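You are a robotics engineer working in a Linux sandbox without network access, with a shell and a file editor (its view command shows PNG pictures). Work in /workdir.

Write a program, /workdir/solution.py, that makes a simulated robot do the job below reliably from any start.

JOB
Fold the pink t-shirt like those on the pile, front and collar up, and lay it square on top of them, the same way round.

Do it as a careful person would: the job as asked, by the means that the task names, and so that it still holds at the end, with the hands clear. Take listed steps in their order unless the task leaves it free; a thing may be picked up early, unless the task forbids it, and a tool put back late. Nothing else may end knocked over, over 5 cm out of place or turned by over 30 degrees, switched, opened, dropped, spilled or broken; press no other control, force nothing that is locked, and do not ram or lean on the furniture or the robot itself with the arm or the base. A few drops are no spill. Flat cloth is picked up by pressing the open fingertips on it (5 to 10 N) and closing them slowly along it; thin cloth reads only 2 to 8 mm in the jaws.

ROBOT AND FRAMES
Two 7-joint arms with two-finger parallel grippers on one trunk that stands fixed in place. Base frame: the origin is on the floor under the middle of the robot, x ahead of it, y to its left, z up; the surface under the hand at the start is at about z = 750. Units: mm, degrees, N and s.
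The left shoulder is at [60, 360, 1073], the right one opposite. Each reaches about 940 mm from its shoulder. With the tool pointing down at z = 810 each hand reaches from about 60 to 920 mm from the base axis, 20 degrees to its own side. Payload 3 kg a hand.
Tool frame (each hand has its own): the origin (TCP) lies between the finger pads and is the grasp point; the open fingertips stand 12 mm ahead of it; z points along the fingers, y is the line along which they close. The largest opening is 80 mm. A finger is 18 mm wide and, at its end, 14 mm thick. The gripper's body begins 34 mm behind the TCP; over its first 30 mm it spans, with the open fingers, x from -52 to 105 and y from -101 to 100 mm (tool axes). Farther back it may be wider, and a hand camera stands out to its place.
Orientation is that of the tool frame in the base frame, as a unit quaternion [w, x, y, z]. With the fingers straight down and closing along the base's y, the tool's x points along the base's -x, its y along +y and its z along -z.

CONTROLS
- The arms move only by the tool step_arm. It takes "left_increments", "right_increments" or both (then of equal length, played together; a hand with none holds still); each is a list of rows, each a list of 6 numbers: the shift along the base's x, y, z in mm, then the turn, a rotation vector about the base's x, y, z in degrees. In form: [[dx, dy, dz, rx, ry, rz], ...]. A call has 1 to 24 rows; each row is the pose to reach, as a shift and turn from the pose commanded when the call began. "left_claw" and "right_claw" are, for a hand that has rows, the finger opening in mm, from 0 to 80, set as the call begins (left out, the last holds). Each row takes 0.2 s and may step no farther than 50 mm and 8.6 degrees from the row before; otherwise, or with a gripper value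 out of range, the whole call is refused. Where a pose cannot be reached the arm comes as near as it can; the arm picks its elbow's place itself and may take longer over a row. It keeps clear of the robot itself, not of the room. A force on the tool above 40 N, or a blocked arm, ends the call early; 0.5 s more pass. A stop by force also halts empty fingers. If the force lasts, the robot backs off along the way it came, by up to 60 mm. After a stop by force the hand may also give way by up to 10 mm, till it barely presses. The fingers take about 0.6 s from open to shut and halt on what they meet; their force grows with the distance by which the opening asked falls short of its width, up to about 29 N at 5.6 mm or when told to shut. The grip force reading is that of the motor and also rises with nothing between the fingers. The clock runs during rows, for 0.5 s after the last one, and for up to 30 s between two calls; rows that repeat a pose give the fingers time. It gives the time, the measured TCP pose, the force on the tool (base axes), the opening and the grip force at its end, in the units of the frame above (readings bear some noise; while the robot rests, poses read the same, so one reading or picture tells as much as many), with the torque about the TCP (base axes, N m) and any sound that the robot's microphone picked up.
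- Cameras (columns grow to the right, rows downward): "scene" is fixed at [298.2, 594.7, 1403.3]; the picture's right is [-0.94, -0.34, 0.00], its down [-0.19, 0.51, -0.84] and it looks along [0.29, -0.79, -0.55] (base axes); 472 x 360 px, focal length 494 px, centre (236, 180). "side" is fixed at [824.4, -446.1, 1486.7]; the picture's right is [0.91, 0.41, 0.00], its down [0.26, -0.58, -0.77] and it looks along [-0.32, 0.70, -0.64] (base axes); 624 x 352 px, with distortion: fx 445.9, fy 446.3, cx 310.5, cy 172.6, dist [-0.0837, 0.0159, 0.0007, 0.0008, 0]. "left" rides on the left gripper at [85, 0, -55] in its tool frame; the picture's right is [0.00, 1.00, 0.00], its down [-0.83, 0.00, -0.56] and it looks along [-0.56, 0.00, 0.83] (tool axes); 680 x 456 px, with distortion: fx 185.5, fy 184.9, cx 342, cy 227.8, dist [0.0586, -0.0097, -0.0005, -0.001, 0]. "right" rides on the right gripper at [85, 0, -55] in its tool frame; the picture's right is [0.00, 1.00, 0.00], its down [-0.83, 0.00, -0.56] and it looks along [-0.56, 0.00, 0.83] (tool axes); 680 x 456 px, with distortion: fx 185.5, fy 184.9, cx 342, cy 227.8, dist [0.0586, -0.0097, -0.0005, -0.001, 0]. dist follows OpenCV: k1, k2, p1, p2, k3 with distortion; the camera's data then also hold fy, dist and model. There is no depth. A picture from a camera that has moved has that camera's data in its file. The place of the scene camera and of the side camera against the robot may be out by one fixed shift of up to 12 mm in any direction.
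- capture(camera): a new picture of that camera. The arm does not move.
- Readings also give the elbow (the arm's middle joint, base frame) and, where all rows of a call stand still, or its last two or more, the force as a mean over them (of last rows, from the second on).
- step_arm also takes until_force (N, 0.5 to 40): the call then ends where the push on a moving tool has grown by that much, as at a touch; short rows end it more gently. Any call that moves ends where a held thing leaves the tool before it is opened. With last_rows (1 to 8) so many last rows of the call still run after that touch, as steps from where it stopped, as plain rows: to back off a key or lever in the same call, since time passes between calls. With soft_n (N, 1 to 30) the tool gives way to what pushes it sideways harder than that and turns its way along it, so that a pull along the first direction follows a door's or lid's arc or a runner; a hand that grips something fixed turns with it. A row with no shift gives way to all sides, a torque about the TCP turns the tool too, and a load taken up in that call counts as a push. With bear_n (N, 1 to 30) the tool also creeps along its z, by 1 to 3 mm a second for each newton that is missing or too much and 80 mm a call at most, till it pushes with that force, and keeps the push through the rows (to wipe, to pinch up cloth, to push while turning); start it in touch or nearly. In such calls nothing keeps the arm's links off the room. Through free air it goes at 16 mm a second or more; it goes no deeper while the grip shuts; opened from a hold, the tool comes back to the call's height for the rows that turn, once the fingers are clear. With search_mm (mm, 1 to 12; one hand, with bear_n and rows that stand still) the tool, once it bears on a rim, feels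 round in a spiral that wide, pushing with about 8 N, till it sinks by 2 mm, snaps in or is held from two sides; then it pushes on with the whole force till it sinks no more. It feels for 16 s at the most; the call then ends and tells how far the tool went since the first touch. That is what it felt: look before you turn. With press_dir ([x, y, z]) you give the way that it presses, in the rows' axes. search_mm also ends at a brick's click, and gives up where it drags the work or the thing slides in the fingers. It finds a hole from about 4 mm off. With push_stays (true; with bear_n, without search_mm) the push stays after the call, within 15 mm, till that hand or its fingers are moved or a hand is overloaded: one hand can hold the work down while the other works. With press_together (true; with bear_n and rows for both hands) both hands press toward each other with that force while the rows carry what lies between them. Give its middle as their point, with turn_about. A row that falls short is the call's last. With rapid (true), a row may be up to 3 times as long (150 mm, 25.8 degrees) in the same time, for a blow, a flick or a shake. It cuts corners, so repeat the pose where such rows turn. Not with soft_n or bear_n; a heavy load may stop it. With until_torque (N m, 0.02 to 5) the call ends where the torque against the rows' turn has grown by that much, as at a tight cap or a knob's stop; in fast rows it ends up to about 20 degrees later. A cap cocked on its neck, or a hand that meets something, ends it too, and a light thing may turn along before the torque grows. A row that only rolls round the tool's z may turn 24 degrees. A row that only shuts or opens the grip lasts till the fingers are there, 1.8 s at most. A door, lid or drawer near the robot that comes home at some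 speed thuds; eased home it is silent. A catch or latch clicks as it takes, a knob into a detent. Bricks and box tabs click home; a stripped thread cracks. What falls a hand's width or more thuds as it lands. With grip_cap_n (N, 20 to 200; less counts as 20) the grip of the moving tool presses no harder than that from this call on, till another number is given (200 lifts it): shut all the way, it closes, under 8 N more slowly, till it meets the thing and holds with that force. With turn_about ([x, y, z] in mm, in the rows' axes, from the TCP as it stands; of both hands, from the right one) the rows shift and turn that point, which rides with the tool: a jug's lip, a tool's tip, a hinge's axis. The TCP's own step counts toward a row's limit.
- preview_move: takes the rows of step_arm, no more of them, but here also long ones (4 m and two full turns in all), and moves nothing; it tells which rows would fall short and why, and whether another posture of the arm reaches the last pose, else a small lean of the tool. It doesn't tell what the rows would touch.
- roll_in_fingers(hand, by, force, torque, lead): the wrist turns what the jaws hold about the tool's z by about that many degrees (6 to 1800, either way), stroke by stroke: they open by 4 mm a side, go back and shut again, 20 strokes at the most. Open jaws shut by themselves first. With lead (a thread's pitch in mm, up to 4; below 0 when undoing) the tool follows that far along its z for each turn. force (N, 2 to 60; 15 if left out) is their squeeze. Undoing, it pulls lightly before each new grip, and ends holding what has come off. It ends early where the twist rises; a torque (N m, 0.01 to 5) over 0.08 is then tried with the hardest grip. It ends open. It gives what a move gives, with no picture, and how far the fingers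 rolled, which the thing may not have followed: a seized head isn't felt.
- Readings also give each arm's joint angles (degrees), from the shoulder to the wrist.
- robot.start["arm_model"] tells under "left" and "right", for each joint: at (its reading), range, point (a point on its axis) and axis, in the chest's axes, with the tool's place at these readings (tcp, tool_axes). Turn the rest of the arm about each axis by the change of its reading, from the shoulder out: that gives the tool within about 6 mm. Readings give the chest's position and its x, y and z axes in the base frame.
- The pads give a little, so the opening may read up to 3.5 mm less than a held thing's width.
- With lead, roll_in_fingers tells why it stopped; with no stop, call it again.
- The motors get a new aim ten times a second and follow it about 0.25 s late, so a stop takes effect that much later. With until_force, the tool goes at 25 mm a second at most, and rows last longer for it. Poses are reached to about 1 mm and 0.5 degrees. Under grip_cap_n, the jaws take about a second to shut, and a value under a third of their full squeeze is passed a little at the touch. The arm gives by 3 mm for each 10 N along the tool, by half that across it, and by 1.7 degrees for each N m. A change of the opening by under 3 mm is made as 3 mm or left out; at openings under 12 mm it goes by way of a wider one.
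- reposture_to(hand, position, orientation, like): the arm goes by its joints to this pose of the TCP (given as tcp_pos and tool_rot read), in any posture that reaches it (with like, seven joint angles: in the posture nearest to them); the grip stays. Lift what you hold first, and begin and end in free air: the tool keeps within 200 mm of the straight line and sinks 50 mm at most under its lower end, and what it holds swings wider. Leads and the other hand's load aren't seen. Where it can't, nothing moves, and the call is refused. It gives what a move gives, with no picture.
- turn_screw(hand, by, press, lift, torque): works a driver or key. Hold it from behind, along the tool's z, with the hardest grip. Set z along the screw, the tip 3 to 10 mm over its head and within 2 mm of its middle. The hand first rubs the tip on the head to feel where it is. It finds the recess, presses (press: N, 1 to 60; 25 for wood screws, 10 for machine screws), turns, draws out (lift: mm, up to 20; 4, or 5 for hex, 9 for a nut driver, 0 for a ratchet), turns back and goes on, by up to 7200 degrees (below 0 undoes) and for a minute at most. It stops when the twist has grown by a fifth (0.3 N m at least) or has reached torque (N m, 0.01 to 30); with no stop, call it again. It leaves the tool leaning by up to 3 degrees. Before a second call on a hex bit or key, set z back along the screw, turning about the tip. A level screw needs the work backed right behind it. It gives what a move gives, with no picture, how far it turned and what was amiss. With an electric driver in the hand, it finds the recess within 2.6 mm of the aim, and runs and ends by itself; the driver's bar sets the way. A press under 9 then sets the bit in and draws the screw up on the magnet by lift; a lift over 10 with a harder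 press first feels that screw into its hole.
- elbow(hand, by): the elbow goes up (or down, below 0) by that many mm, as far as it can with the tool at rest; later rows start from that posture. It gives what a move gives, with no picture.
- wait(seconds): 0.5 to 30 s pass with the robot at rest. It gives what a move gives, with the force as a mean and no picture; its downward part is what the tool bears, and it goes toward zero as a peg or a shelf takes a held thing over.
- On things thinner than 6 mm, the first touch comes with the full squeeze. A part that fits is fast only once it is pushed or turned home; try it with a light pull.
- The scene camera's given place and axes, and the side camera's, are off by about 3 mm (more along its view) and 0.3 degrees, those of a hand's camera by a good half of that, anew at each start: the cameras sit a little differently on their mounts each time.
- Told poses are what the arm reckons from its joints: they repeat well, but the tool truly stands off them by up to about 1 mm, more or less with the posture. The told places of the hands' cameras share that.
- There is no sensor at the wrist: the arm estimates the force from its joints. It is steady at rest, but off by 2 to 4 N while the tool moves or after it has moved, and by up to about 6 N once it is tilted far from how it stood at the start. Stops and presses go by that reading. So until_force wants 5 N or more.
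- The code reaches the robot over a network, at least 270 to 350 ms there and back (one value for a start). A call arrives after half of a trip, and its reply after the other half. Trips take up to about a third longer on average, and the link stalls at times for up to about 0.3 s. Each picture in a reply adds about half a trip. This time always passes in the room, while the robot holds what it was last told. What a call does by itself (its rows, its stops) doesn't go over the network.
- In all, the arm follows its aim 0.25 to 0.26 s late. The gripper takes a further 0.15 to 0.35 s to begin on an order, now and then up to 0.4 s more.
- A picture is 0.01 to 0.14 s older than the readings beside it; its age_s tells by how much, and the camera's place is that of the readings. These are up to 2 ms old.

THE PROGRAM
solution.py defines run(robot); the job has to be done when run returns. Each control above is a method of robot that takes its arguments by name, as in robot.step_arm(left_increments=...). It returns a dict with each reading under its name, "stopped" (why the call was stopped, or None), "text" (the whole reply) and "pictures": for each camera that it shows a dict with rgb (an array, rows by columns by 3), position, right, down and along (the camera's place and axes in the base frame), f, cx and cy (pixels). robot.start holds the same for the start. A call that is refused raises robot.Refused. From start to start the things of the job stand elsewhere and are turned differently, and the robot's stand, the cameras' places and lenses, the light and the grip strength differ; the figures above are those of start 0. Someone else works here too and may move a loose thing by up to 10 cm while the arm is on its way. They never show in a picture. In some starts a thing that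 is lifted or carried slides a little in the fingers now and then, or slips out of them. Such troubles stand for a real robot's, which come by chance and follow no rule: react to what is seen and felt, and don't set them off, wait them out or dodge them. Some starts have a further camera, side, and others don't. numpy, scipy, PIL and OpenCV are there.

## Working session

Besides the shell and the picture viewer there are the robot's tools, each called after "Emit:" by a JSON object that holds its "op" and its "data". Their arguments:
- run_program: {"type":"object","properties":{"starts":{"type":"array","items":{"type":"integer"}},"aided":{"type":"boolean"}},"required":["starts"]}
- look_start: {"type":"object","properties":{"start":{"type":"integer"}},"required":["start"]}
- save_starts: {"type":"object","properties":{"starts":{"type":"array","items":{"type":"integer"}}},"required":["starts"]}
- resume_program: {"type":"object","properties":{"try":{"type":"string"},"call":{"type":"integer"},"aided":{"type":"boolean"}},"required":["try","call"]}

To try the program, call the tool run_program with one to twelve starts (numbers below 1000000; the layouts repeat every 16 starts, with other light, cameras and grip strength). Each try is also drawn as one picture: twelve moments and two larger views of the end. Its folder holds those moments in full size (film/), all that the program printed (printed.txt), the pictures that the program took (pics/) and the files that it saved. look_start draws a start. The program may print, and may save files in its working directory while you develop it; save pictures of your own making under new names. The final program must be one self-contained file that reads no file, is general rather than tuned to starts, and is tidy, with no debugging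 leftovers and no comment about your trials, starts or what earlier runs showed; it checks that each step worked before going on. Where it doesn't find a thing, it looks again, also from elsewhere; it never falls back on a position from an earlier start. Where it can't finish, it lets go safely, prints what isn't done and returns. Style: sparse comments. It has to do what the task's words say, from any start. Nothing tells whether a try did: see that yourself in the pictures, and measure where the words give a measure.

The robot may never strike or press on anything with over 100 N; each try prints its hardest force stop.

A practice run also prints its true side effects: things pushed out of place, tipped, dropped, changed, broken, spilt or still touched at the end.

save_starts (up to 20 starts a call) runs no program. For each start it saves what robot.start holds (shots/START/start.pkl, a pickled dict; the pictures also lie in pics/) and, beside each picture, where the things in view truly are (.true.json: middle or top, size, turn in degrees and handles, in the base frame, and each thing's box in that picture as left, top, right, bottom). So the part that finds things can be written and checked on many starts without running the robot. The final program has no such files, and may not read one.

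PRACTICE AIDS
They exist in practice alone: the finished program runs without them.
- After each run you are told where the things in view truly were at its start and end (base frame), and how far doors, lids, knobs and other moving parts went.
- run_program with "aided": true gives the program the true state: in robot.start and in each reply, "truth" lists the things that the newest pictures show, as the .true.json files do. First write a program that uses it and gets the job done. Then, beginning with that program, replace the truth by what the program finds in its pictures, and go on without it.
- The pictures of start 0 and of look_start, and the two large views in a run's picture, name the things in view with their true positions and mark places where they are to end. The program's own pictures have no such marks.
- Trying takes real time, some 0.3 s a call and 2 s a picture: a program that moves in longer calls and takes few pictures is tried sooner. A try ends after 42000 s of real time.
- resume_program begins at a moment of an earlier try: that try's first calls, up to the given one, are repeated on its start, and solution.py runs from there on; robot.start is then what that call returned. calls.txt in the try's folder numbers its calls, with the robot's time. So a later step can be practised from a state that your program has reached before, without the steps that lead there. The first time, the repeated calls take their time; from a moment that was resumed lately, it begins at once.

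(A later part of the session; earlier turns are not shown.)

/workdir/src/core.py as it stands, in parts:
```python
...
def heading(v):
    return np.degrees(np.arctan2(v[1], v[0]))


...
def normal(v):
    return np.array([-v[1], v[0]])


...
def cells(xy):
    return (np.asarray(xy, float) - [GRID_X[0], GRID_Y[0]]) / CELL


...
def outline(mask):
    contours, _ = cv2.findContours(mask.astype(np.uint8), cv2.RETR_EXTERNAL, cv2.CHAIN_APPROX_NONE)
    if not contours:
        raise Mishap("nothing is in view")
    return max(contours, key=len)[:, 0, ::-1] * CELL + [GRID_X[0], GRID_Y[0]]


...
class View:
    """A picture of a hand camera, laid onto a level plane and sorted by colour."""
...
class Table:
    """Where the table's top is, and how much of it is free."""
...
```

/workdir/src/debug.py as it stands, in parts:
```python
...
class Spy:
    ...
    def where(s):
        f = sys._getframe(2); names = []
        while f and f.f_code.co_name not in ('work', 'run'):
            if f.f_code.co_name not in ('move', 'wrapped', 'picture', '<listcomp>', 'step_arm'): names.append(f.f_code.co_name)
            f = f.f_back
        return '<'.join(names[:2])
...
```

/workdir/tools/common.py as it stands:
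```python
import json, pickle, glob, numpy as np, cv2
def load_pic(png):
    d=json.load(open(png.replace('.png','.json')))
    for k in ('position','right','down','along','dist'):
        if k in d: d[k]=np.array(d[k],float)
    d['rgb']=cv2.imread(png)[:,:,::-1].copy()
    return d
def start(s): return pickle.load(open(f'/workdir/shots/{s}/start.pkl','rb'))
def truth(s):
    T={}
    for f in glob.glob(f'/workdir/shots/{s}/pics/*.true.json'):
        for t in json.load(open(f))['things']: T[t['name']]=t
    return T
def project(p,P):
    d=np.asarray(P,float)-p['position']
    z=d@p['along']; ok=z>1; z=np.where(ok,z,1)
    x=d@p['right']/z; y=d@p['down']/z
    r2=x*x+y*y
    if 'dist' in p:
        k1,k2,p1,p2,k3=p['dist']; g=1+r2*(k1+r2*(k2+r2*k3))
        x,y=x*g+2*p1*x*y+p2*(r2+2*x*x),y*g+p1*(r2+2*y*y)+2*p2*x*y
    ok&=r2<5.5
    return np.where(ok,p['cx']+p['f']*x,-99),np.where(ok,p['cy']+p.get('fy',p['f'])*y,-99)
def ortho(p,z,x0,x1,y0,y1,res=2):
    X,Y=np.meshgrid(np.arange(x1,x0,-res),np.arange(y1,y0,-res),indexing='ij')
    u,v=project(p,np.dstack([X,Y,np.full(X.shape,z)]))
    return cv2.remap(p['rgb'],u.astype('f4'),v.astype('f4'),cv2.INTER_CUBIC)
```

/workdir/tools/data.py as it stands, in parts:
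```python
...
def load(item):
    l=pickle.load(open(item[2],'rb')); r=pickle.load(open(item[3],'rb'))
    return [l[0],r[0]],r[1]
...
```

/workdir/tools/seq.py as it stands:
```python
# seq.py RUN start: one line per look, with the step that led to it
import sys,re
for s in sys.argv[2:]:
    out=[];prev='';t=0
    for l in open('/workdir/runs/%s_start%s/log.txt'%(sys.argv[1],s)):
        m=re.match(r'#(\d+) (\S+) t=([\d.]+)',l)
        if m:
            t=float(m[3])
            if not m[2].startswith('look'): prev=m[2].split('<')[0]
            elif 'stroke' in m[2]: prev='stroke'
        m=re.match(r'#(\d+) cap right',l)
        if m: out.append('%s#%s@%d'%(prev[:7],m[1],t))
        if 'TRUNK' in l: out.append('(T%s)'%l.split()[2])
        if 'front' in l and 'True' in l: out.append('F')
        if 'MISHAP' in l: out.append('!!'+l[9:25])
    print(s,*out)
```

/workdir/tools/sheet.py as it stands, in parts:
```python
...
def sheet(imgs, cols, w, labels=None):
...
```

View /workdir/v/stacks.png

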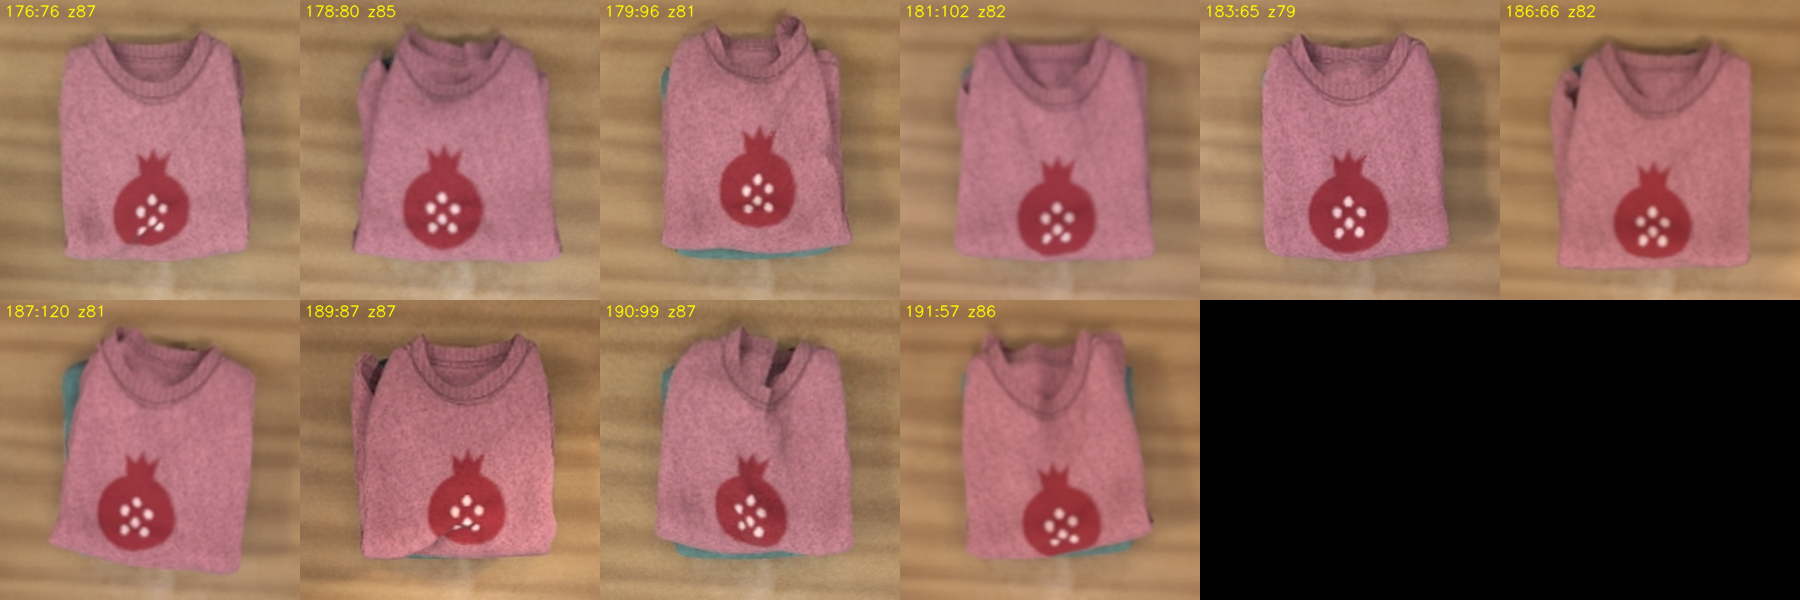

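View /workdir/v/packets.png

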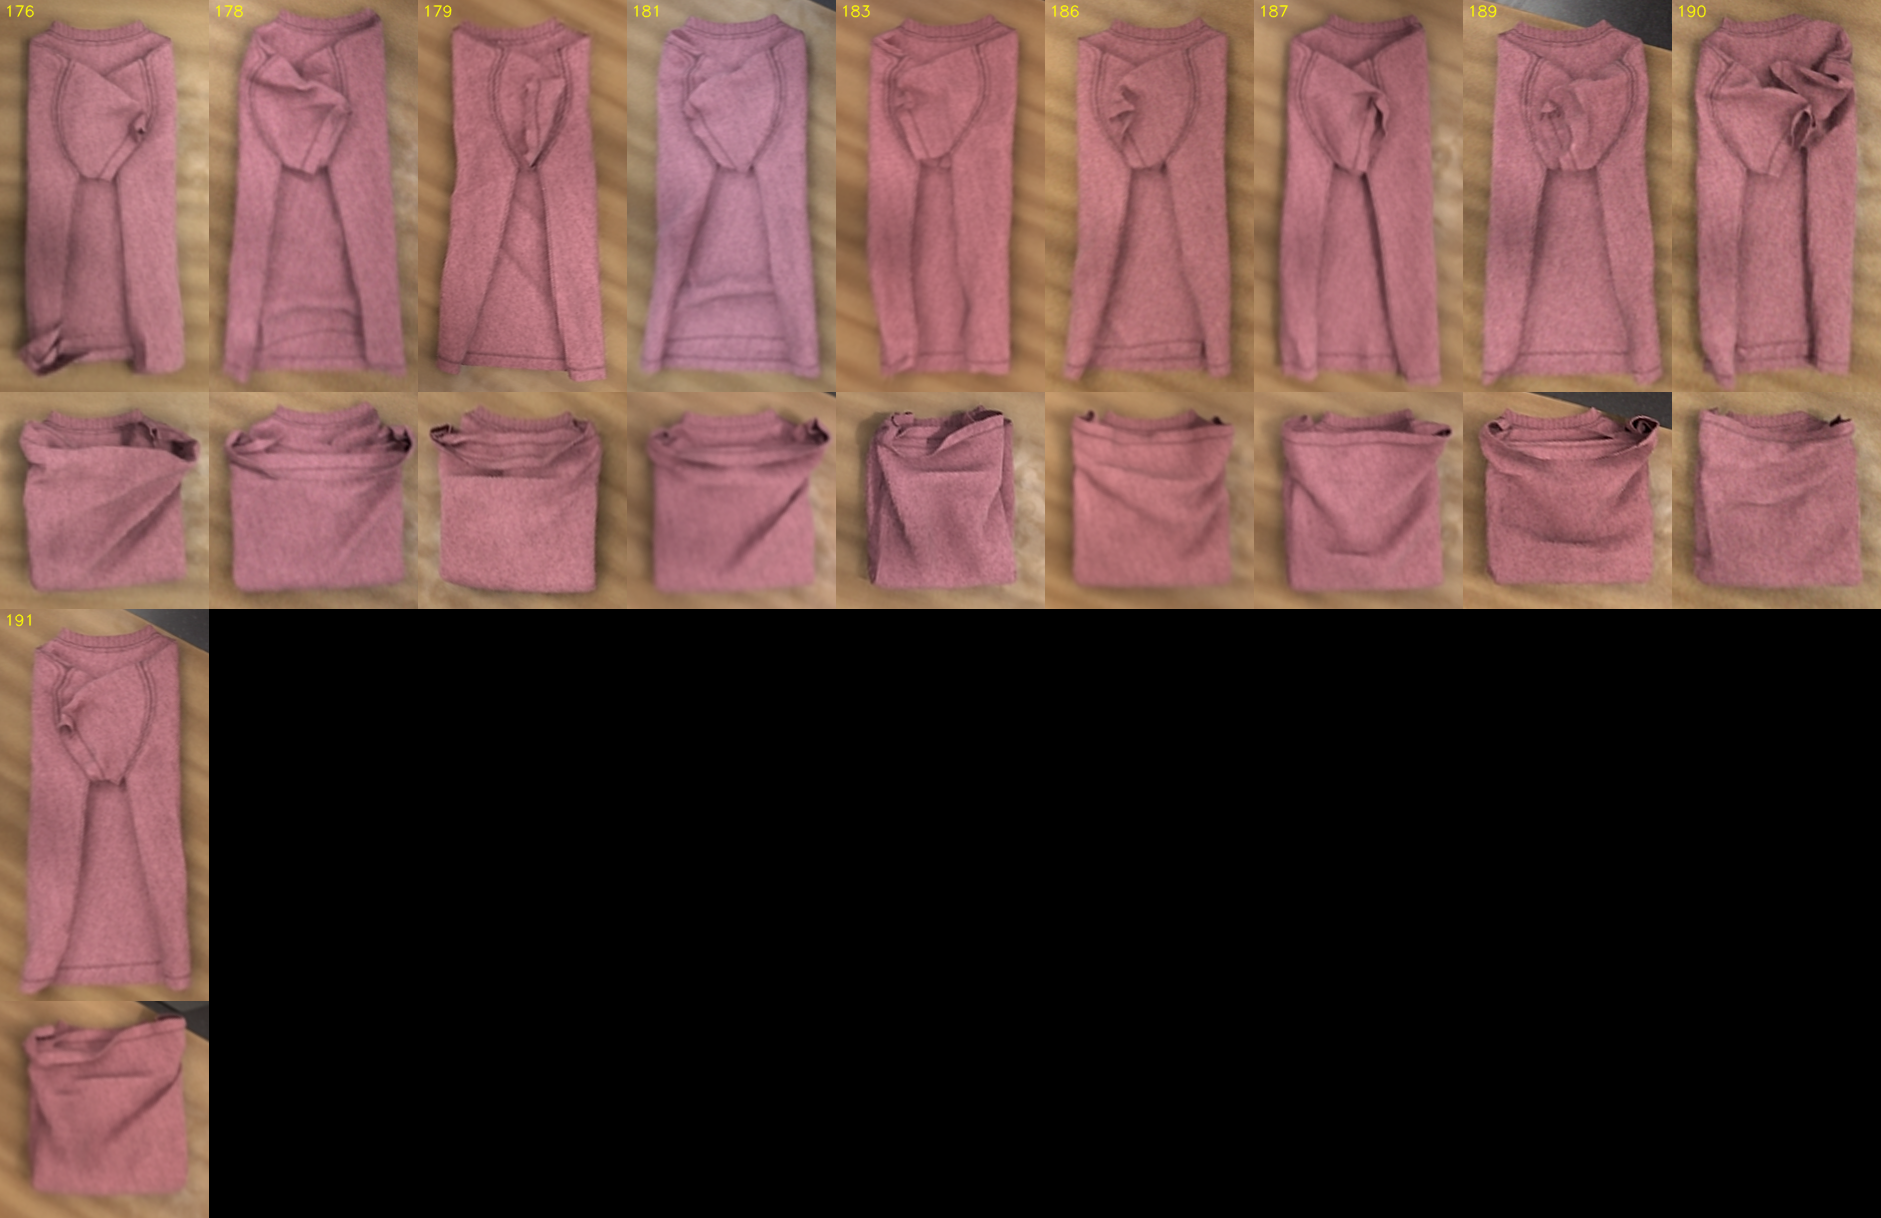

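```bash
cd /workdir && python tools/seq.py 023 176 178 179 180 181 183 184 186 187 189 190 191; grep -n -B6 -A8 'stopped in row' runs/023_start187/log.txt | cut -c1-230
```

```text
176 #3@2 view_fr#5@6 (T12.8) take_lo#10@24 stretch#24@68 (T22.6) stretch#33@93 (T9.9) lay_by_#40@112 (T3.3) fold#46@124 fold#52@141 fold#58@158 fold#65@177 view_fr#67@181 view_fr#76@208 flaws#78@210 flaws#80@211 F
178 #3@2 view_fr#5@5 (T12.0) take_lo#15@40 !!the cloth slippe take_lo#21@64 stretch#30@87 (T26.9) stretch#38@109 (T10.1) lay_by_#45@130 (T2.6) fold#51@144 fold#57@156 fold#63@167 fold#70@186 view_fr#72@189 view_fr#80@215 flaws#82@217 flaws#84@219 F
179 #3@3 view_fr#5@6 (T14.1) put_dow#14@28 (T14.7) put_dow#23@50 (T15.7) take_lo#35@86 stretch#43@108 (T29.4) stretch#52@132 (T11.0) lay_by_#60@161 (T6.1) F lay_by_#67@182 (T2.8) fold#73@195 fold#79@207 fold#86@231 view_fr#88@234 view_fr#96@260 flaws#98@263 flaws#100@265 F
180 #3@2 view_fr#5@5 (T13.5) take_lo#9@21 stretch#23@66 (T20.0) !!the cloth slippe take_lo#30@91 !!the cloth slippe set_dow#41@117 (T12.4) take_lo#50@139 stretch#64@178 (T26.1) !!the cloth slippe take_lo#70@202 stretch#79@226 (T28.7) stretch#88@246 (T8.5) lay_by_#95@266 (T3.9) F F lay_by_#102@290 (T2.4) fold#108@302
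181 #3@2 view_fr#5@5 (T14.4) take_lo#16@37 stretch#24@60 (T28.7) take_lo#37@99 stretch#45@117 (T32.2) stretch#55@145 (T7.6) stretch#66@174 (T13.6) lay_by_#73@197 (T2.9) fold#79@211 fold#85@224 fold#92@244 view_fr#94@247 view_fr#102@272 flaws#104@274 flaws#106@276 F
183 #3@2 view_fr#5@4 (T12.0) take_lo#15@37 stretch#23@58 (T7.0) lay_by_#30@80 (T2.0) fold#36@96 fold#42@111 fold#48@128 fold#55@147 view_fr#57@150 view_fr#65@177 flaws#67@180 flaws#69@182 F
184 #3@2 view_fr#5@6 (T12.4) take_lo#10@23 stretch#24@58 (T8.6) !!the cloth slippe take_lo#31@82 stretch#39@102 (T11.3) stretch#48@122 (T21.3) take_lo#57@144 stretch#72@183 (T28.8) take_lo#78@198 stretch#92@236 (T9.9) F lay_by_#99@257 (T2.8) fold#105@270 fold#111@287
186 #3@2 view_fr#5@5 (T14.2) take_lo#15@40 stretch#23@63 (T32.7) stretch#31@86 (T10.6) lay_by_#38@104 (T3.3) fold#44@124 fold#50@142 fold#56@159 view_fr#58@162 view_fr#66@188 flaws#68@190 flaws#70@192 F
187 #3@2 view_fr#5@4 (T13.0) take_lo#15@37 stretch#23@56 (T19.4) stretch#31@79 (T9.4) !!stopped in row 3 set_dow#43@108 (T14.5) take_lo#55@146 stretch#63@167 (T18.9) stretch#74@193 (T9.0) lay_by_#84@215 (T2.3) fold#92@237 fold#98@250 fold#104@265 fold#110@283 view_fr#112@286 view_fr#120@311 flaws#122@313 flaws#124@315 F
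189 #3@2 view_fr#5@6 (T13.3) take_lo#14@40 stretch#22@59 (T30.1) take_lo#33@94 stretch#42@113 (T27.9) stretch#51@139 (T10.1) lay_by_#59@161 (T2.2) fold#65@174 fold#71@189 fold#77@208 view_fr#79@211 view_fr#87@237 flaws#89@239 flaws#91@241 F
190 #3@2 view_fr#5@5 (T12.6) take_lo#15@37 stretch#23@55 (T34.7) take_lo#37@91 stretch#46@114 (T31.0) stretch#56@139 (T10.7) lay_by_#64@162 (T2.9) fold#70@176 fold#76@192 fold#82@208 fold#88@223 view_fr#90@226 view_fr#99@254 flaws#101@256 flaws#103@258 F
191 #3@2 view_fr#5@6 (T12.8) take_lo#14@38 stretch#22@60 (T7.9) lay_by_#29@80 (T2.9) fold#35@92 fold#41@108 fold#47@126 view_fr#49@130 view_fr#57@157 flaws#59@159 flaws#61@160 F
18-#14 take_lowest_point<open_out t=37.5 +2.3 4r 74s l [803,112,892] f[1,1,1] g4.0 j3=18 | r [533,-192,1053] f[-1,0,-1] g60.1 j3=13 
19-#15 cap right [[617,-20,752],[610,-184,751],[494,-76,763],[812,126,884]] neck [693,-29,799] open 0.34 top 900.0
20-#16 press<pinch t=40.7 +3.2 9r 109s r [613,-228,766] f[-2,0,4] g42.1 j3=10 
21-#17 pinch<take_lowest_point t=42.7 +2.0 1r 111s r [613,-228,766] f[-2,0,4] g3.6 j3=10 
22-  place 77.3 [760,-210] 10
23-#18 stretch_and_lay<open_out t=46.0 +3.3 7r 182s l [383,-78,1152] f[0,0,0] g4.0 j3=30 | r [450,-465,1152] f[-2,0,-1] g3.6 j3=1 
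24:#19 stretch_and_lay<open_out t=49.2 +3.2 14r 153s l [374,-28,1152] f[2,-2,1] g4.0 j3=26 | r [459,-514,1151] f[-2,3,-1] g3.6 j3=-2 stopped in row 11 (right hand): the force on the tool changed by as much as was asked; the comman
25-#20 stretch_and_lay<open_out t=52.8 +3.6 10r 146s l [718,19,778] f[1,1,0] g4.0 j3=13 | r [800,-440,779] f[-1,1,-1] g3.6 j3=2 
26-#21 look<let_go t=56.2 +3.4 8r 54s l [628,-55,1162] f[0,0,0] g46.1 j3=9 | r [629,-416,1162] f[-1,0,0] g46.4 j3=-9 
27-#23 cap right [[608,-278,752],[797,-420,752],[588,-383,751],[718,22,752]] neck [602,-130,752] open 0.53 top 786.0
28-  SHIRT err 3.9 [770.2,-222.3] 152.9 scale [96.7,96.8] crease [216.1,22.7] area 78.6
29-  TRUNK err 19.4 [688.2,-232.4] 363.9 scale [57.1,101.1]
30-#24 press<pinch t=60.1 +3.9 9r 27s l [731,3,765] f[0,3,6] g41.8 j3=14 | r [595,-383,765] f[0,0,4] g42.5 j3=-3 
31-#25 pinch<lay_by_corners t=65.9 +5.8 1r 274s l [732,2,765] f[1,1,5] g6.5 j3=14 | r [596,-383,765] f[-1,0,4] g3.6 j3=-3 
32-  place 77.3 [760,-210] 10
33-#26 stretch_and_lay<lay_by_corners t=69.6 +3.7 7r 214s l [380,-80,1152] f[0,1,0] g4.7 j3=28 | r [449,-463,1152] f[-2,2,0] g3.6 j3=-9 
34:#27 stretch_and_lay<lay_by_corners t=72.7 +3.1 10r 116s l [372,-34,1152] f[0,-2,0] g4.7 j3=25 | r [458,-506,1152] f[-2,4,0] g3.6 j3=-13 stopped in row 10 (left hand): the force on the tool changed by as much as was asked; the c
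35-#28 stretch_and_lay<lay_by_corners t=76.2 +3.5 10r 143s l [721,13,778] f[1,-1,1] g4.7 j3=12 | r [798,-434,780] f[-1,1,0] g3.6 j3=-6 
36-#29 look<let_go t=79.6 +3.4 8r 77s l [629,-55,1162] f[-1,0,0] g46.1 j3=8 | r [628,-418,1162] f[0,1,0] g46.4 j3=-23 
37-#31 cap right [[446,-125,752],[506,-424,753],[792,-442,757],[720,28,755]] neck [705,-203,756] open 0.75 top 775.0
38-  laid sleeves
39-  SHIRT err 3.7 [684,-237] 11.8 scale [104.9,98.6] crease [354.5,100.4] area 112.4
40-  TRUNK err 9.4 [640.7,-247] 10.3 scale [83.6,101]
41-  front False
42-  place 50.5 [590,-190] 15
43-#32 press<pinch t=84.5 +4.9 10r 42s l [470,-140,764] f[0,1,6] g38.2 j3=15 | r [522,-415,765] f[-2,0,5] g38.2 j3=-10 
44-#33 pinch<lay_by_hem t=87.0 +2.5 1r 118s l [470,-140,765] f[-1,1,8] g4.0 j3=15 | r [522,-414,765] f[-1,1,6] g3.6 j3=-10 
45-#34 lay_by_hem<spread t=92.8 +5.8 24r 297s l [789,13,1115] f[2,2,1] g4.0 j3=14 | r [860,-264,1116] f[-2,0,0] g3.6 j3=-12 
46:#35 lay_by_hem<spread t=94.1 +1.3 4r 50s l [813,22,1169] f[2,2,2] g4.0 j3=14 | r [881,-258,1165] f[-18,-1,-4] g3.6 j3=-12 stopped in row 3 (right hand): the force on the tool passed its limit at 45 N (the readings are from afte
47:  MISHAP stopped in row 3 (right hand): the force on the tool passed its limit at 45 N (the readings are from after the stop); the commanded pose is now the me
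48:#36 set_down<recover t=96.1 +2.0 8r 100s l [799,14,1022] f[8,-4,0] g4.0 j3=13 stopped in row 6 (right hand): the force on the tool passed its limit at 71 N (the readings are from after the
49-#37 set_down<recover t=98.9 +2.8 10r 170s r [800,-251,870] f[-2,4,4] g3.6 j3=-9 
50-#38 set_down<recover t=101.7 +2.8 2r 111s l [797,16,1066] f[2,2,0] g45.7 j3=13 | r [799,-254,909] f[-1,0,2] g46.1 j3=-9 
51-#39 set_down<recover t=103.3 +1.6 3r 4s l [762,102,1136] f[2,2,1] g45.7 j3=15 
52-#40 set_down<recover t=105.5 +2.2 3r 6s r [758,-317,979] f[-1,0,0] g46.1 j3=-10 
53-#41 look<recover t=108.4 +2.9 6r 9s l [628,-53,1166] f[-1,0,2] g45.7 j3=9 | r [630,-411,1158] f[0,1,0] g46.1 j3=-26 
54-#43 cap right [[718,-1,752],[783,-256,773],[821,-277,754],[807,12,751]] neck [829,-196,755] open 0.28 top 826.0
55-  SHIRT err 38.3 [718.3,-142.4] 0.9 scale [86,86] crease [0,400] area 40.8
56-  TRUNK err 14.5 [804.5,-139.4] 92.1 scale [81.5,37]
```

```bash
cd /workdir && cat tools/top.py; cat tools/after.py; cat tools/raw.py; ls runs/023_start187 runs/023_start187/film | head -80; grep -n -i 'stop' runs/023_start187/calls.txt | head
```

```text
import sys,pickle; sys.path.insert(0,'/workdir/tools')
from common import *; from sheet import sheet
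def top(f,res=1.2,size=660,z=755,centre=None,marks=True):
    p,t=pickle.load(open(f,'rb'))
    if centre is None:
        sys.path.insert(0,'/workdir/src'); import core
        v=core.View(p); m=core.biggest(core.opened(v.pink,8)); P=core.places(m)
        centre=np.round((P.min(0)+P.max(0))/2,-1) if len(P) else np.array([600,-200])
    x0,x1,y0,y1=centre[0]-size/2,centre[0]+size/2,centre[1]-size/2,centre[1]+size/2
    im=ortho(p,z,x0,x1,y0,y1,res)[:,:,::-1].copy()
    im=np.clip(im*(150/np.percentile(im,85)),0,255).astype(np.uint8)
    px=lambda q:(int((y1-q[1])/res),int((x1-q[0])/res))
    for x in range(int(x0//100+1)*100,int(x1),100):
        cv2.putText(im,str(x),(0,px((x,0))[1]+4),0,0.35,(255,255,255),1)
        for y in range(int(y0//100+1)*100,int(y1),100): cv2.circle(im,px((x,y)),1,(255,255,255),-1)
    for y in range(int(y0//100+1)*100,int(y1),100): cv2.putText(im,str(y),(px((0,y))[0]-12,im.shape[0]-3),0,0.35,(255,255,255),1)
    if t and marks:
        for q,c in zip(t['own_corners']+[t['neck']],[(255,0,0),(255,255,0),(0,255,0),(0,255,255),(0,0,0)]): cv2.circle(im,px(q),3,c,1)
    return im
if __name__=='__main__':
    cols,w=int(sys.argv[1]),int(sys.argv[2]); fs=sys.argv[3:]
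    cv2.imwrite('/workdir/v/a.png',sheet([top(f,660/w) for f in fs],cols,w,[f.split('start')[-1][:-4] for f in fs]))
# after.py RUN word [nth...]: the right-camera captures that follow a call whose name contains word
import sys,glob,re
run,word=sys.argv[1:3]; nth=[int(x) for x in sys.argv[3:]]
for d in sorted(glob.glob('/workdir/runs/%s_*'%run),key=lambda d:int(d.split('start')[1])):
    hit=False; out=[]
    for l in open(d+'/log.txt'):
        if re.match(r'#\d+ \S*'+word,l): hit=True
        m=re.match(r'#(\d+) cap right',l)
        if m and hit: out.append('%s/cap%03d_right.pkl'%(d,int(m[1]))); hit=False
    print(*[f for i,f in enumerate(out) if not nth or i in nth],end=' ')
# raw.py cols width crop files...: raw pictures; crop = x0,y0,x1,y1 as fractions for hand cameras
import sys,pickle; sys.path.insert(0,'/workdir/tools')
from common import *; from sheet import sheet
cols,w=int(sys.argv[1]),int(sys.argv[2]); c=[float(x) for x in sys.argv[3].split(',')]; fs=sys.argv[4:]; ims=[]
for f in fs:
    im=pickle.load(open(f,'rb'))[0]['rgb'][:,:,::-1]; H,W=im.shape[:2]
    if 'scene' not in f: im=im[int(c[1]*H):int(c[3]*H),int(c[0]*W):int(c[2]*W)]
    im=np.clip(im*(170/np.percentile(im,90)),0,255).astype(np.uint8)
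    ims.append(cv2.resize(im,(w,int(w*.75)),interpolation=cv2.INTER_CUBIC))
cv2.imwrite('/workdir/v/a.png',sheet(ims,cols,w,[f.split('start')[-1][:-4] for f in fs]))
runs/023_start187:
calls.txt
cap002_left.pkl
cap003_right.pkl
cap005_right.pkl
cap010_left.pkl
cap015_right.pkl
cap022_left.pkl
cap023_right.pkl
cap030_left.pkl
cap031_right.pkl
cap042_left.pkl
cap043_right.pkl
cap048_left.pkl
cap055_right.pkl
cap062_left.pkl
cap063_right.pkl
cap073_left.pkl
cap074_right.pkl
cap083_left.pkl
cap084_right.pkl
cap091_left.pkl
cap092_right.pkl
cap097_left.pkl
cap098_right.pkl
cap103_left.pkl
cap104_right.pkl
cap109_left.pkl
cap110_right.pkl
cap112_right.pkl
cap120_right.pkl
cap122_right.pkl
cap124_right.pkl
film
film.png
log.txt
pics
printed.txt
solution.py

runs/023_start187/film:
00_0s.png
01_20s.png
02_41s.png
03_60s.png
04_80s.png
05_99s.png
06_132s.png
07_164s.png
08_194s.png
09_233s.png
10_276s.png
11_316s.png
```

View /workdir/runs/023_start187/film.png

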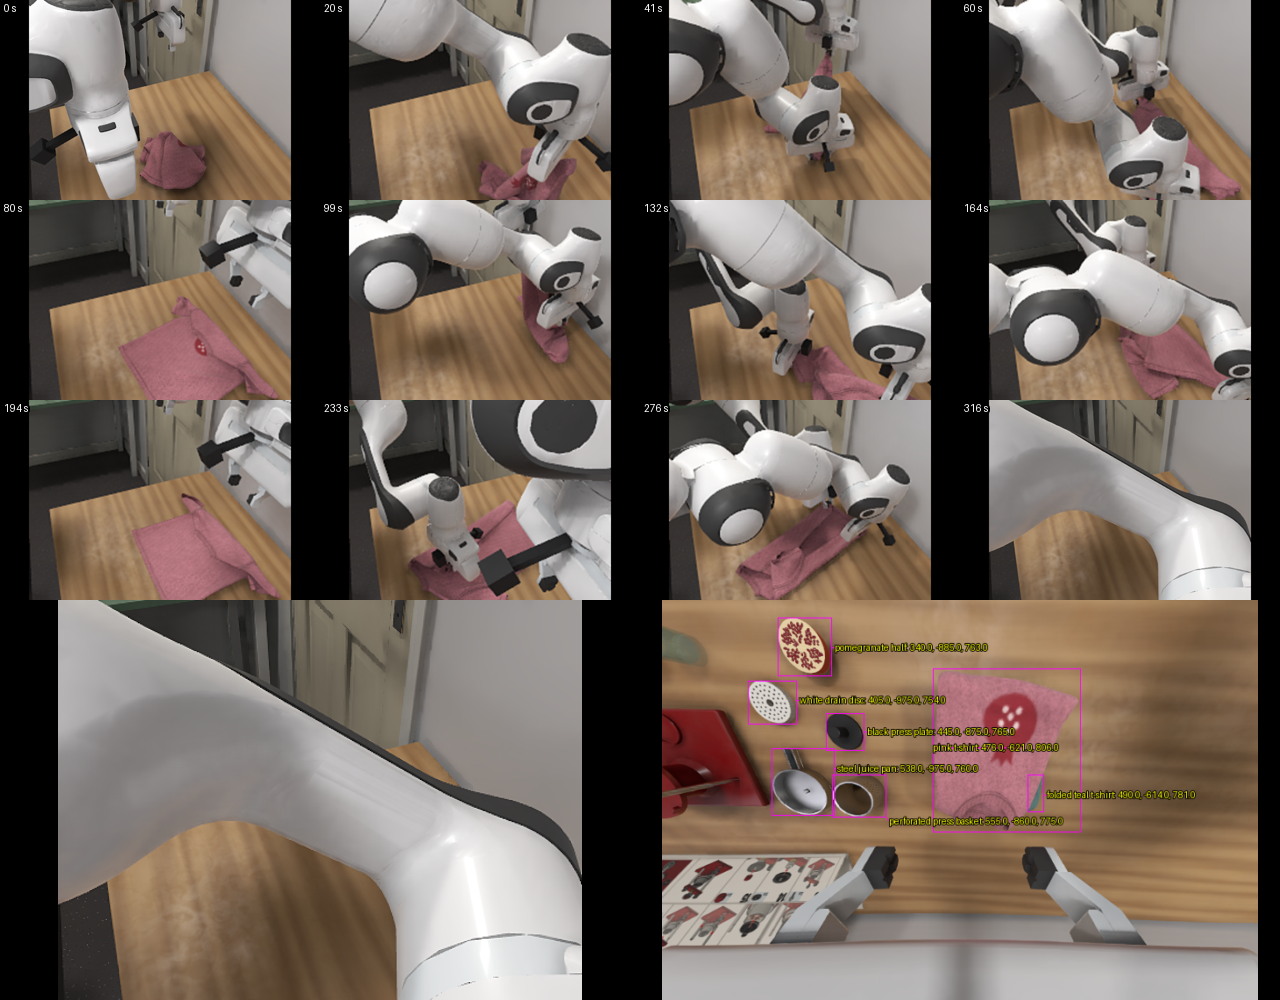

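```bash
cd /workdir && sed -n 30,42p runs/023_start187/calls.txt | cut -c1-700; cat tools/mc.py; cat tools/common.py; ls shots
```

```text
30 79.9 s capture
31 80.4 s capture
32 84.5 s step_arm
33 87.0 s step_arm
34 92.8 s step_arm
35 94.1 s step_arm
36 96.1 s step_arm
37 98.9 s step_arm
38 101.7 s step_arm
39 103.3 s step_arm
40 105.5 s step_arm
41 108.4 s step_arm
42 108.7 s capture
# mc.py: every recorded table state is planned again with imagined cloth; lists the least room between the arms
import sys,pickle,traceback,copy,collections,os
sys.path.insert(0,'/workdir/tools')
from dry import Fake
exec(''.join(open('/workdir/src/%s.py'%n).read() for n in('core','shirt','job')))
R=pickle.load(open('/workdir/v/decide.pkl','rb'))
G={}; OUT=[]
def shape(centre, angle, creases):
    pts = places(Shirt.DEPTH > 0) - Shirt.ANCHOR
    for c in creases: pts = Shirt.creased(pts, c)
    m = np.zeros(Shirt.DEPTH.shape, bool); ij = np.round(cells(centre + turned(pts, angle))).astype(int)
    m[ij[:, 0].clip(0, m.shape[0] - 1), ij[:, 1].clip(0, m.shape[1] - 1)] = True
    return closed(m, 4)
old_place=Table.best_place; CACHE={}
def bp(s,*a):
    w=traceback.extract_stack()[-2]; key=(G['key'],w.lineno,G['holder']) if w.name=='take_lowest_point' else None
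    r=CACHE.get(key) or old_place(s,*a)
    if key: CACHE[key]=r
    G['place']=r; G['places'].append((w.name,r)); return r
Table.best_place=bp
tl=Job.take_lowest_point
def take(s,h): G['holder']=h; return tl(s,h)
Job.take_lowest_point=take
class FakeView:
    def __init__(s,*a): pass
RealView=View
def cloth(s,views):
    w=[f.name for f in traceback.extract_stack()]; rng=G['rng']
    if 'take_lowest_point' in w:
        _,c,a=G['place']; t=rng.uniform(90,330); y=rng.uniform(-50,50)
        return drawn(c+turned([(t,y),(t+rng.uniform(30,90),y+60),(590,60),(590,-60),(t+rng.uniform(30,90),y-60)],a))
    if 'fold_side' in w:
        G['cr'].append((G['side']*90,88)); return shape(*G['at'],G['cr'])
    if 'fold_half' in w: return shape(*G['at'],G['cr']+[(180,12)])
    return drawn(s.spot+[(90,90),(90,-90),(-90,-90),(-90,90)])
Job.cloth=cloth; Job.front_up=lambda s,m:G['front']
fs=Job.fold_side
def fold_side(s,t,side,*a): G['side']=side; return fs(s,t,side,*a)
Job.fold_side=fold_side
def find_pile(s,near=None,hand=None):
    s.view_from_above(near,30,hand); s.pile=copy.copy(s.pile); s.pile.centre=np.array(near); s.pile.mask=drawn(s.pile.corners())
Job.find_pile=find_pile
Arms.force=lambda s,h:np.array([0,0,8.]); Arms.gap=lambda s,h:max(4.,s.last[h+'_finger_gap'])
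mv=Arms.move
def move(s,legs,jaws=None,stride=48.,**k):
    if 'until_force' in k: f=G['rng'].uniform(0.01,0.5); legs=[({h:s.shifted(h,f*(p[0]-s.pos(h))) for h,p in legs[0][0].items()},5)]; k={}
    w='<'.join([f.name for f in traceback.extract_stack()[::-1] if f.name not in('move','take','fold_side','<module>','one')][:2])
    rows=s.rows(legs,stride); prev=s.pose; c=[]
    for r in s.rows(legs,min(stride,50)): c.append((clearance(r),r[LEFT][0].round(),r[RIGHT][0].round()))
    sl=min((slack(h,*r[h]),h,r[h][0].round().tolist()) for r in rows for h in HANDS); near=min((radius(h,r[h][0]),h,r[h][0].round().tolist()) for r in rows for h in HANDS)
    OUT.append((w,G['id'],min(c,key=lambda x:x[0]),sl,near))
    return mv(s,legs,jaws,stride,**k)
Arms.move=move
def one(i):
    global View
    r=R[i]; OUT.clear(); G.update(rng=np.random.default_rng(i),key=r['run'],places=[],holder=None,front=r['front'],id='%d:%d/%d'%(r['start'],r['n'],r['start']%16),cr=[])
    View=FakeView; f=Fake(r['start']); j=Job(f); j.table=Table.__new__(Table); j.table.__dict__=r['table']
    p=j.pile=Pile.__new__(Pile); p.centre=np.array(f.pile,float); p.angle=47. if r['start']%16 in(4,8) else 2.; p.size=np.array([221.,186]); p.mask=drawn(p.centre+turned([(105,86),(105,-86),(-105,-86),(-105,86)],p.angle))
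    s=Shirt.__new__(Shirt); s.__dict__=r['shirt']
    try:
        j.look(places(s.mask).mean(0)); OUT.clear()
        if r['nxt'].endswith('fold'):
            t=Trunk(s); G['at']=(t.centre,t.angle); pk=j.fold_half(j.fold_sides(t)); j.find_pile(p.centre); h=j.stack(pk)
            j.stroke(h); j.view_from_above(j.pile.centre,40,h)
            if j.home is not None: j.view_from_above(j.home,40,j.push_pile(j.home-j.pile.centre))
            m=drawn(j.pile.corners()); j.open_out(j.pick_up(m),2)
        else:
            j.spread(s); j.tries=i; j.open_out(j.pick_up(s.mask),1+i%2)
    except (Mishap,Trouble) as e: print(G['id'],'!!',e)
    return list(OUT),[(r['start']%16,n,x[0].round(),x[1].tolist(),float(x[2])) for n,x in G['places']]
if __name__=='__main__':
    from multiprocessing import Pool
    step=int(sys.argv[1]) if len(sys.argv)>1 else 1
    with Pool(2) as P: res=P.map(one,range(0,len(R),step),chunksize=8)
    by=collections.defaultdict(list)
    for o,_ in res:
        for x in o: by[x[0]].append(x)
    for w,xs in sorted(by.items()):
        xs.sort(key=lambda x:x[2][0]); c=np.array([x[2][0] for x in xs]); sl=min(xs,key=lambda x:x[3][0]); nr=min(xs,key=lambda x:x[4][0])
        print('%-38s n%3d clear %s'%(w,len(xs),np.percentile(c,[0,5,25]).round()),xs[0][1],xs[0][2][1],xs[0][2][2],'slack %d'%sl[3][0],sl[1] if sl[3][0]<0 else '','near %d'%nr[4][0],(nr[1],nr[4][1:]) if nr[4][0]<280 else '')
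    pickle.dump(res,open('/workdir/v/mc.pkl','wb'))
import json, pickle, glob, numpy as np, cv2
def load_pic(png):
    d=json.load(open(png.replace('.png','.json')))
    for k in ('position','right','down','along','dist'):
        if k in d: d[k]=np.array(d[k],float)
    d['rgb']=cv2.imread(png)[:,:,::-1].copy()
    return d
def start(s): return pickle.load(open(f'/workdir/shots/{s}/start.pkl','rb'))
def truth(s):
    T={}
    for f in glob.glob(f'/workdir/shots/{s}/pics/*.true.json'):
        for t in json.load(open(f))['things']: T[t['name']]=t
    return T
def project(p,P):
    d=np.asarray(P,float)-p['position']
    z=d@p['along']; ok=z>1; z=np.where(ok,z,1)
    x=d@p['right']/z; y=d@p['down']/z
    r2=x*x+y*y
    if 'dist' in p:
        k1,k2,p1,p2,k3=p['dist']; g=1+r2*(k1+r2*(k2+r2*k3))
        x,y=x*g+2*p1*x*y+p2*(r2+2*x*x),y*g+p1*(r2+2*y*y)+2*p2*x*y
    ok&=r2<5.5
    return np.where(ok,p['cx']+p['f']*x,-99),np.where(ok,p['cy']+p.get('fy',p['f'])*y,-99)
def ortho(p,z,x0,x1,y0,y1,res=2):
    X,Y=np.meshgrid(np.arange(x1,x0,-res),np.arange(y1,y0,-res),indexing='ij')
    u,v=project(p,np.dstack([X,Y,np.full(X.shape,z)]))
    return cv2.remap(p['rgb'],u.astype('f4'),v.astype('f4'),cv2.INTER_CUBIC)
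0
1
10
11
12
13
14
15
2
3
4
5
6
7
8
9
```

```bash
cd /workdir && cat > tools/walls.py <<'EOF'
import sys,pickle,glob; sys.path.insert(0,'/workdir/tools')
from common import *; from sheet import sheet
exec(open('/workdir/src/core.py').read())
ims=[];names=[]
for d in sorted(glob.glob('/workdir/runs/023_*'))+[x for x in sorted(glob.glob('/workdir/runs/021_*')) if int(x.split('start')[1])%16 in (1,6,9,4,8)]:
    n=int(d.split('start')[1]); st=start(n%16)
    vs=[View(st['pictures'][h]) for h in HANDS]+[View(pickle.load(open(f,'rb'))[0]) for f in (d+'/cap002_left.pkl',d+'/cap003_right.pkl')]
    T=Table(vs); hull=cv2.approxPolyDP(outline(T.top).astype('f4'),8,True)[:,0]
    e=np.roll(hull,-1,0)-hull; L=np.linalg.norm(e,axis=1); N=np.array([normal(x) for x in e])/L[:,None]; N*=np.sign(((hull-hull.mean(0))*N).sum(1))[:,None]
    print(n,n%16,[(int(heading(N[i])),int(hull[i]@N[i]),int(L[i])) for i in np.argsort(-L)[:5]])
    im=np.where(vs[2].seen[...,None],vs[2].rgb,vs[3].rgb); im=np.clip(im*1.2,0,255).astype('u1')[...,::-1].copy()
    cv2.polylines(im,[cells(hull)[:,::-1].astype('i4')],True,(0,255,0),2); ims.append(im[::-1,::-1].copy()); names.append('%d/%d'%(n,n%16))
cv2.imwrite('/workdir/v/a.png',sheet(ims,4,460,names))
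EOF
python tools/walls.py
```

```text
176 0 [(0, 975, 1100), (-179, -305, 1042), (90, 354, 600), (-123, 437, 493), (-42, 1235, 326)]
178 2 [(179, -307, 1090), (0, 984, 900), (-89, 1000, 674), (89, 109, 446), (93, 72, 214)]
179 3 [(0, 970, 1094), (179, -301, 1038), (-90, 1000, 654), (89, 109, 384), (92, 79, 284)]
180 4 [(-134, -397, 1398), (0, 1248, 950), (44, 1076, 721), (134, 52, 653), (-180, -256, 22)]
181 5 [(0, 974, 1042), (-179, -295, 798), (-90, 1000, 668), (90, 45, 618), (176, -308, 250)]
183 7 [(0, 969, 1090), (-178, -284, 700), (90, 142, 606), (-90, 1000, 454), (179, -295, 386)]
184 8 [(-134, -308, 1326), (0, 1248, 946), (45, 971, 831), (134, 55, 490), (-179, -310, 248)]
186 10 [(179, -259, 1144), (0, 919, 1086), (90, 141, 566), (-90, 1000, 456), (-76, 1141, 210)]
187 11 [(-179, -298, 1138), (0, 924, 1082), (-90, 1000, 414), (92, 126, 322), (88, 166, 304)]
189 13 [(0, 1072, 1096), (179, -405, 1042), (89, 163, 426), (-90, 995, 422), (92, 121, 240)]
190 14 [(0, 928, 1118), (-179, -254, 924), (89, 151, 640), (-90, 1000, 502), (-122, 636, 97)]
191 15 [(179, -407, 1094), (0, 1070, 1094), (-89, 1002, 676), (89, 114, 390), (92, 78, 272)]
161 1 [(-179, -403, 1110), (0, 1076, 1060), (89, 353, 646), (-123, 418, 417), (-37, 1291, 347)]
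164 4 [(-134, -397, 1395), (0, 1248, 950), (44, 1077, 722), (134, 52, 653), (-180, -256, 22)]
166 6 [(-179, -356, 1142), (0, 1028, 880), (89, 158, 480), (-90, 1000, 454), (-73, 1192, 221)]
168 8 [(0, 1248, 946), (45, 975, 804), (-135, -310, 691), (-134, -285, 637), (134, 53, 486)]
169 9 [(0, 1018, 1096), (179, -353, 1012), (-90, 996, 606), (91, 85, 398), (88, 126, 266)]
```

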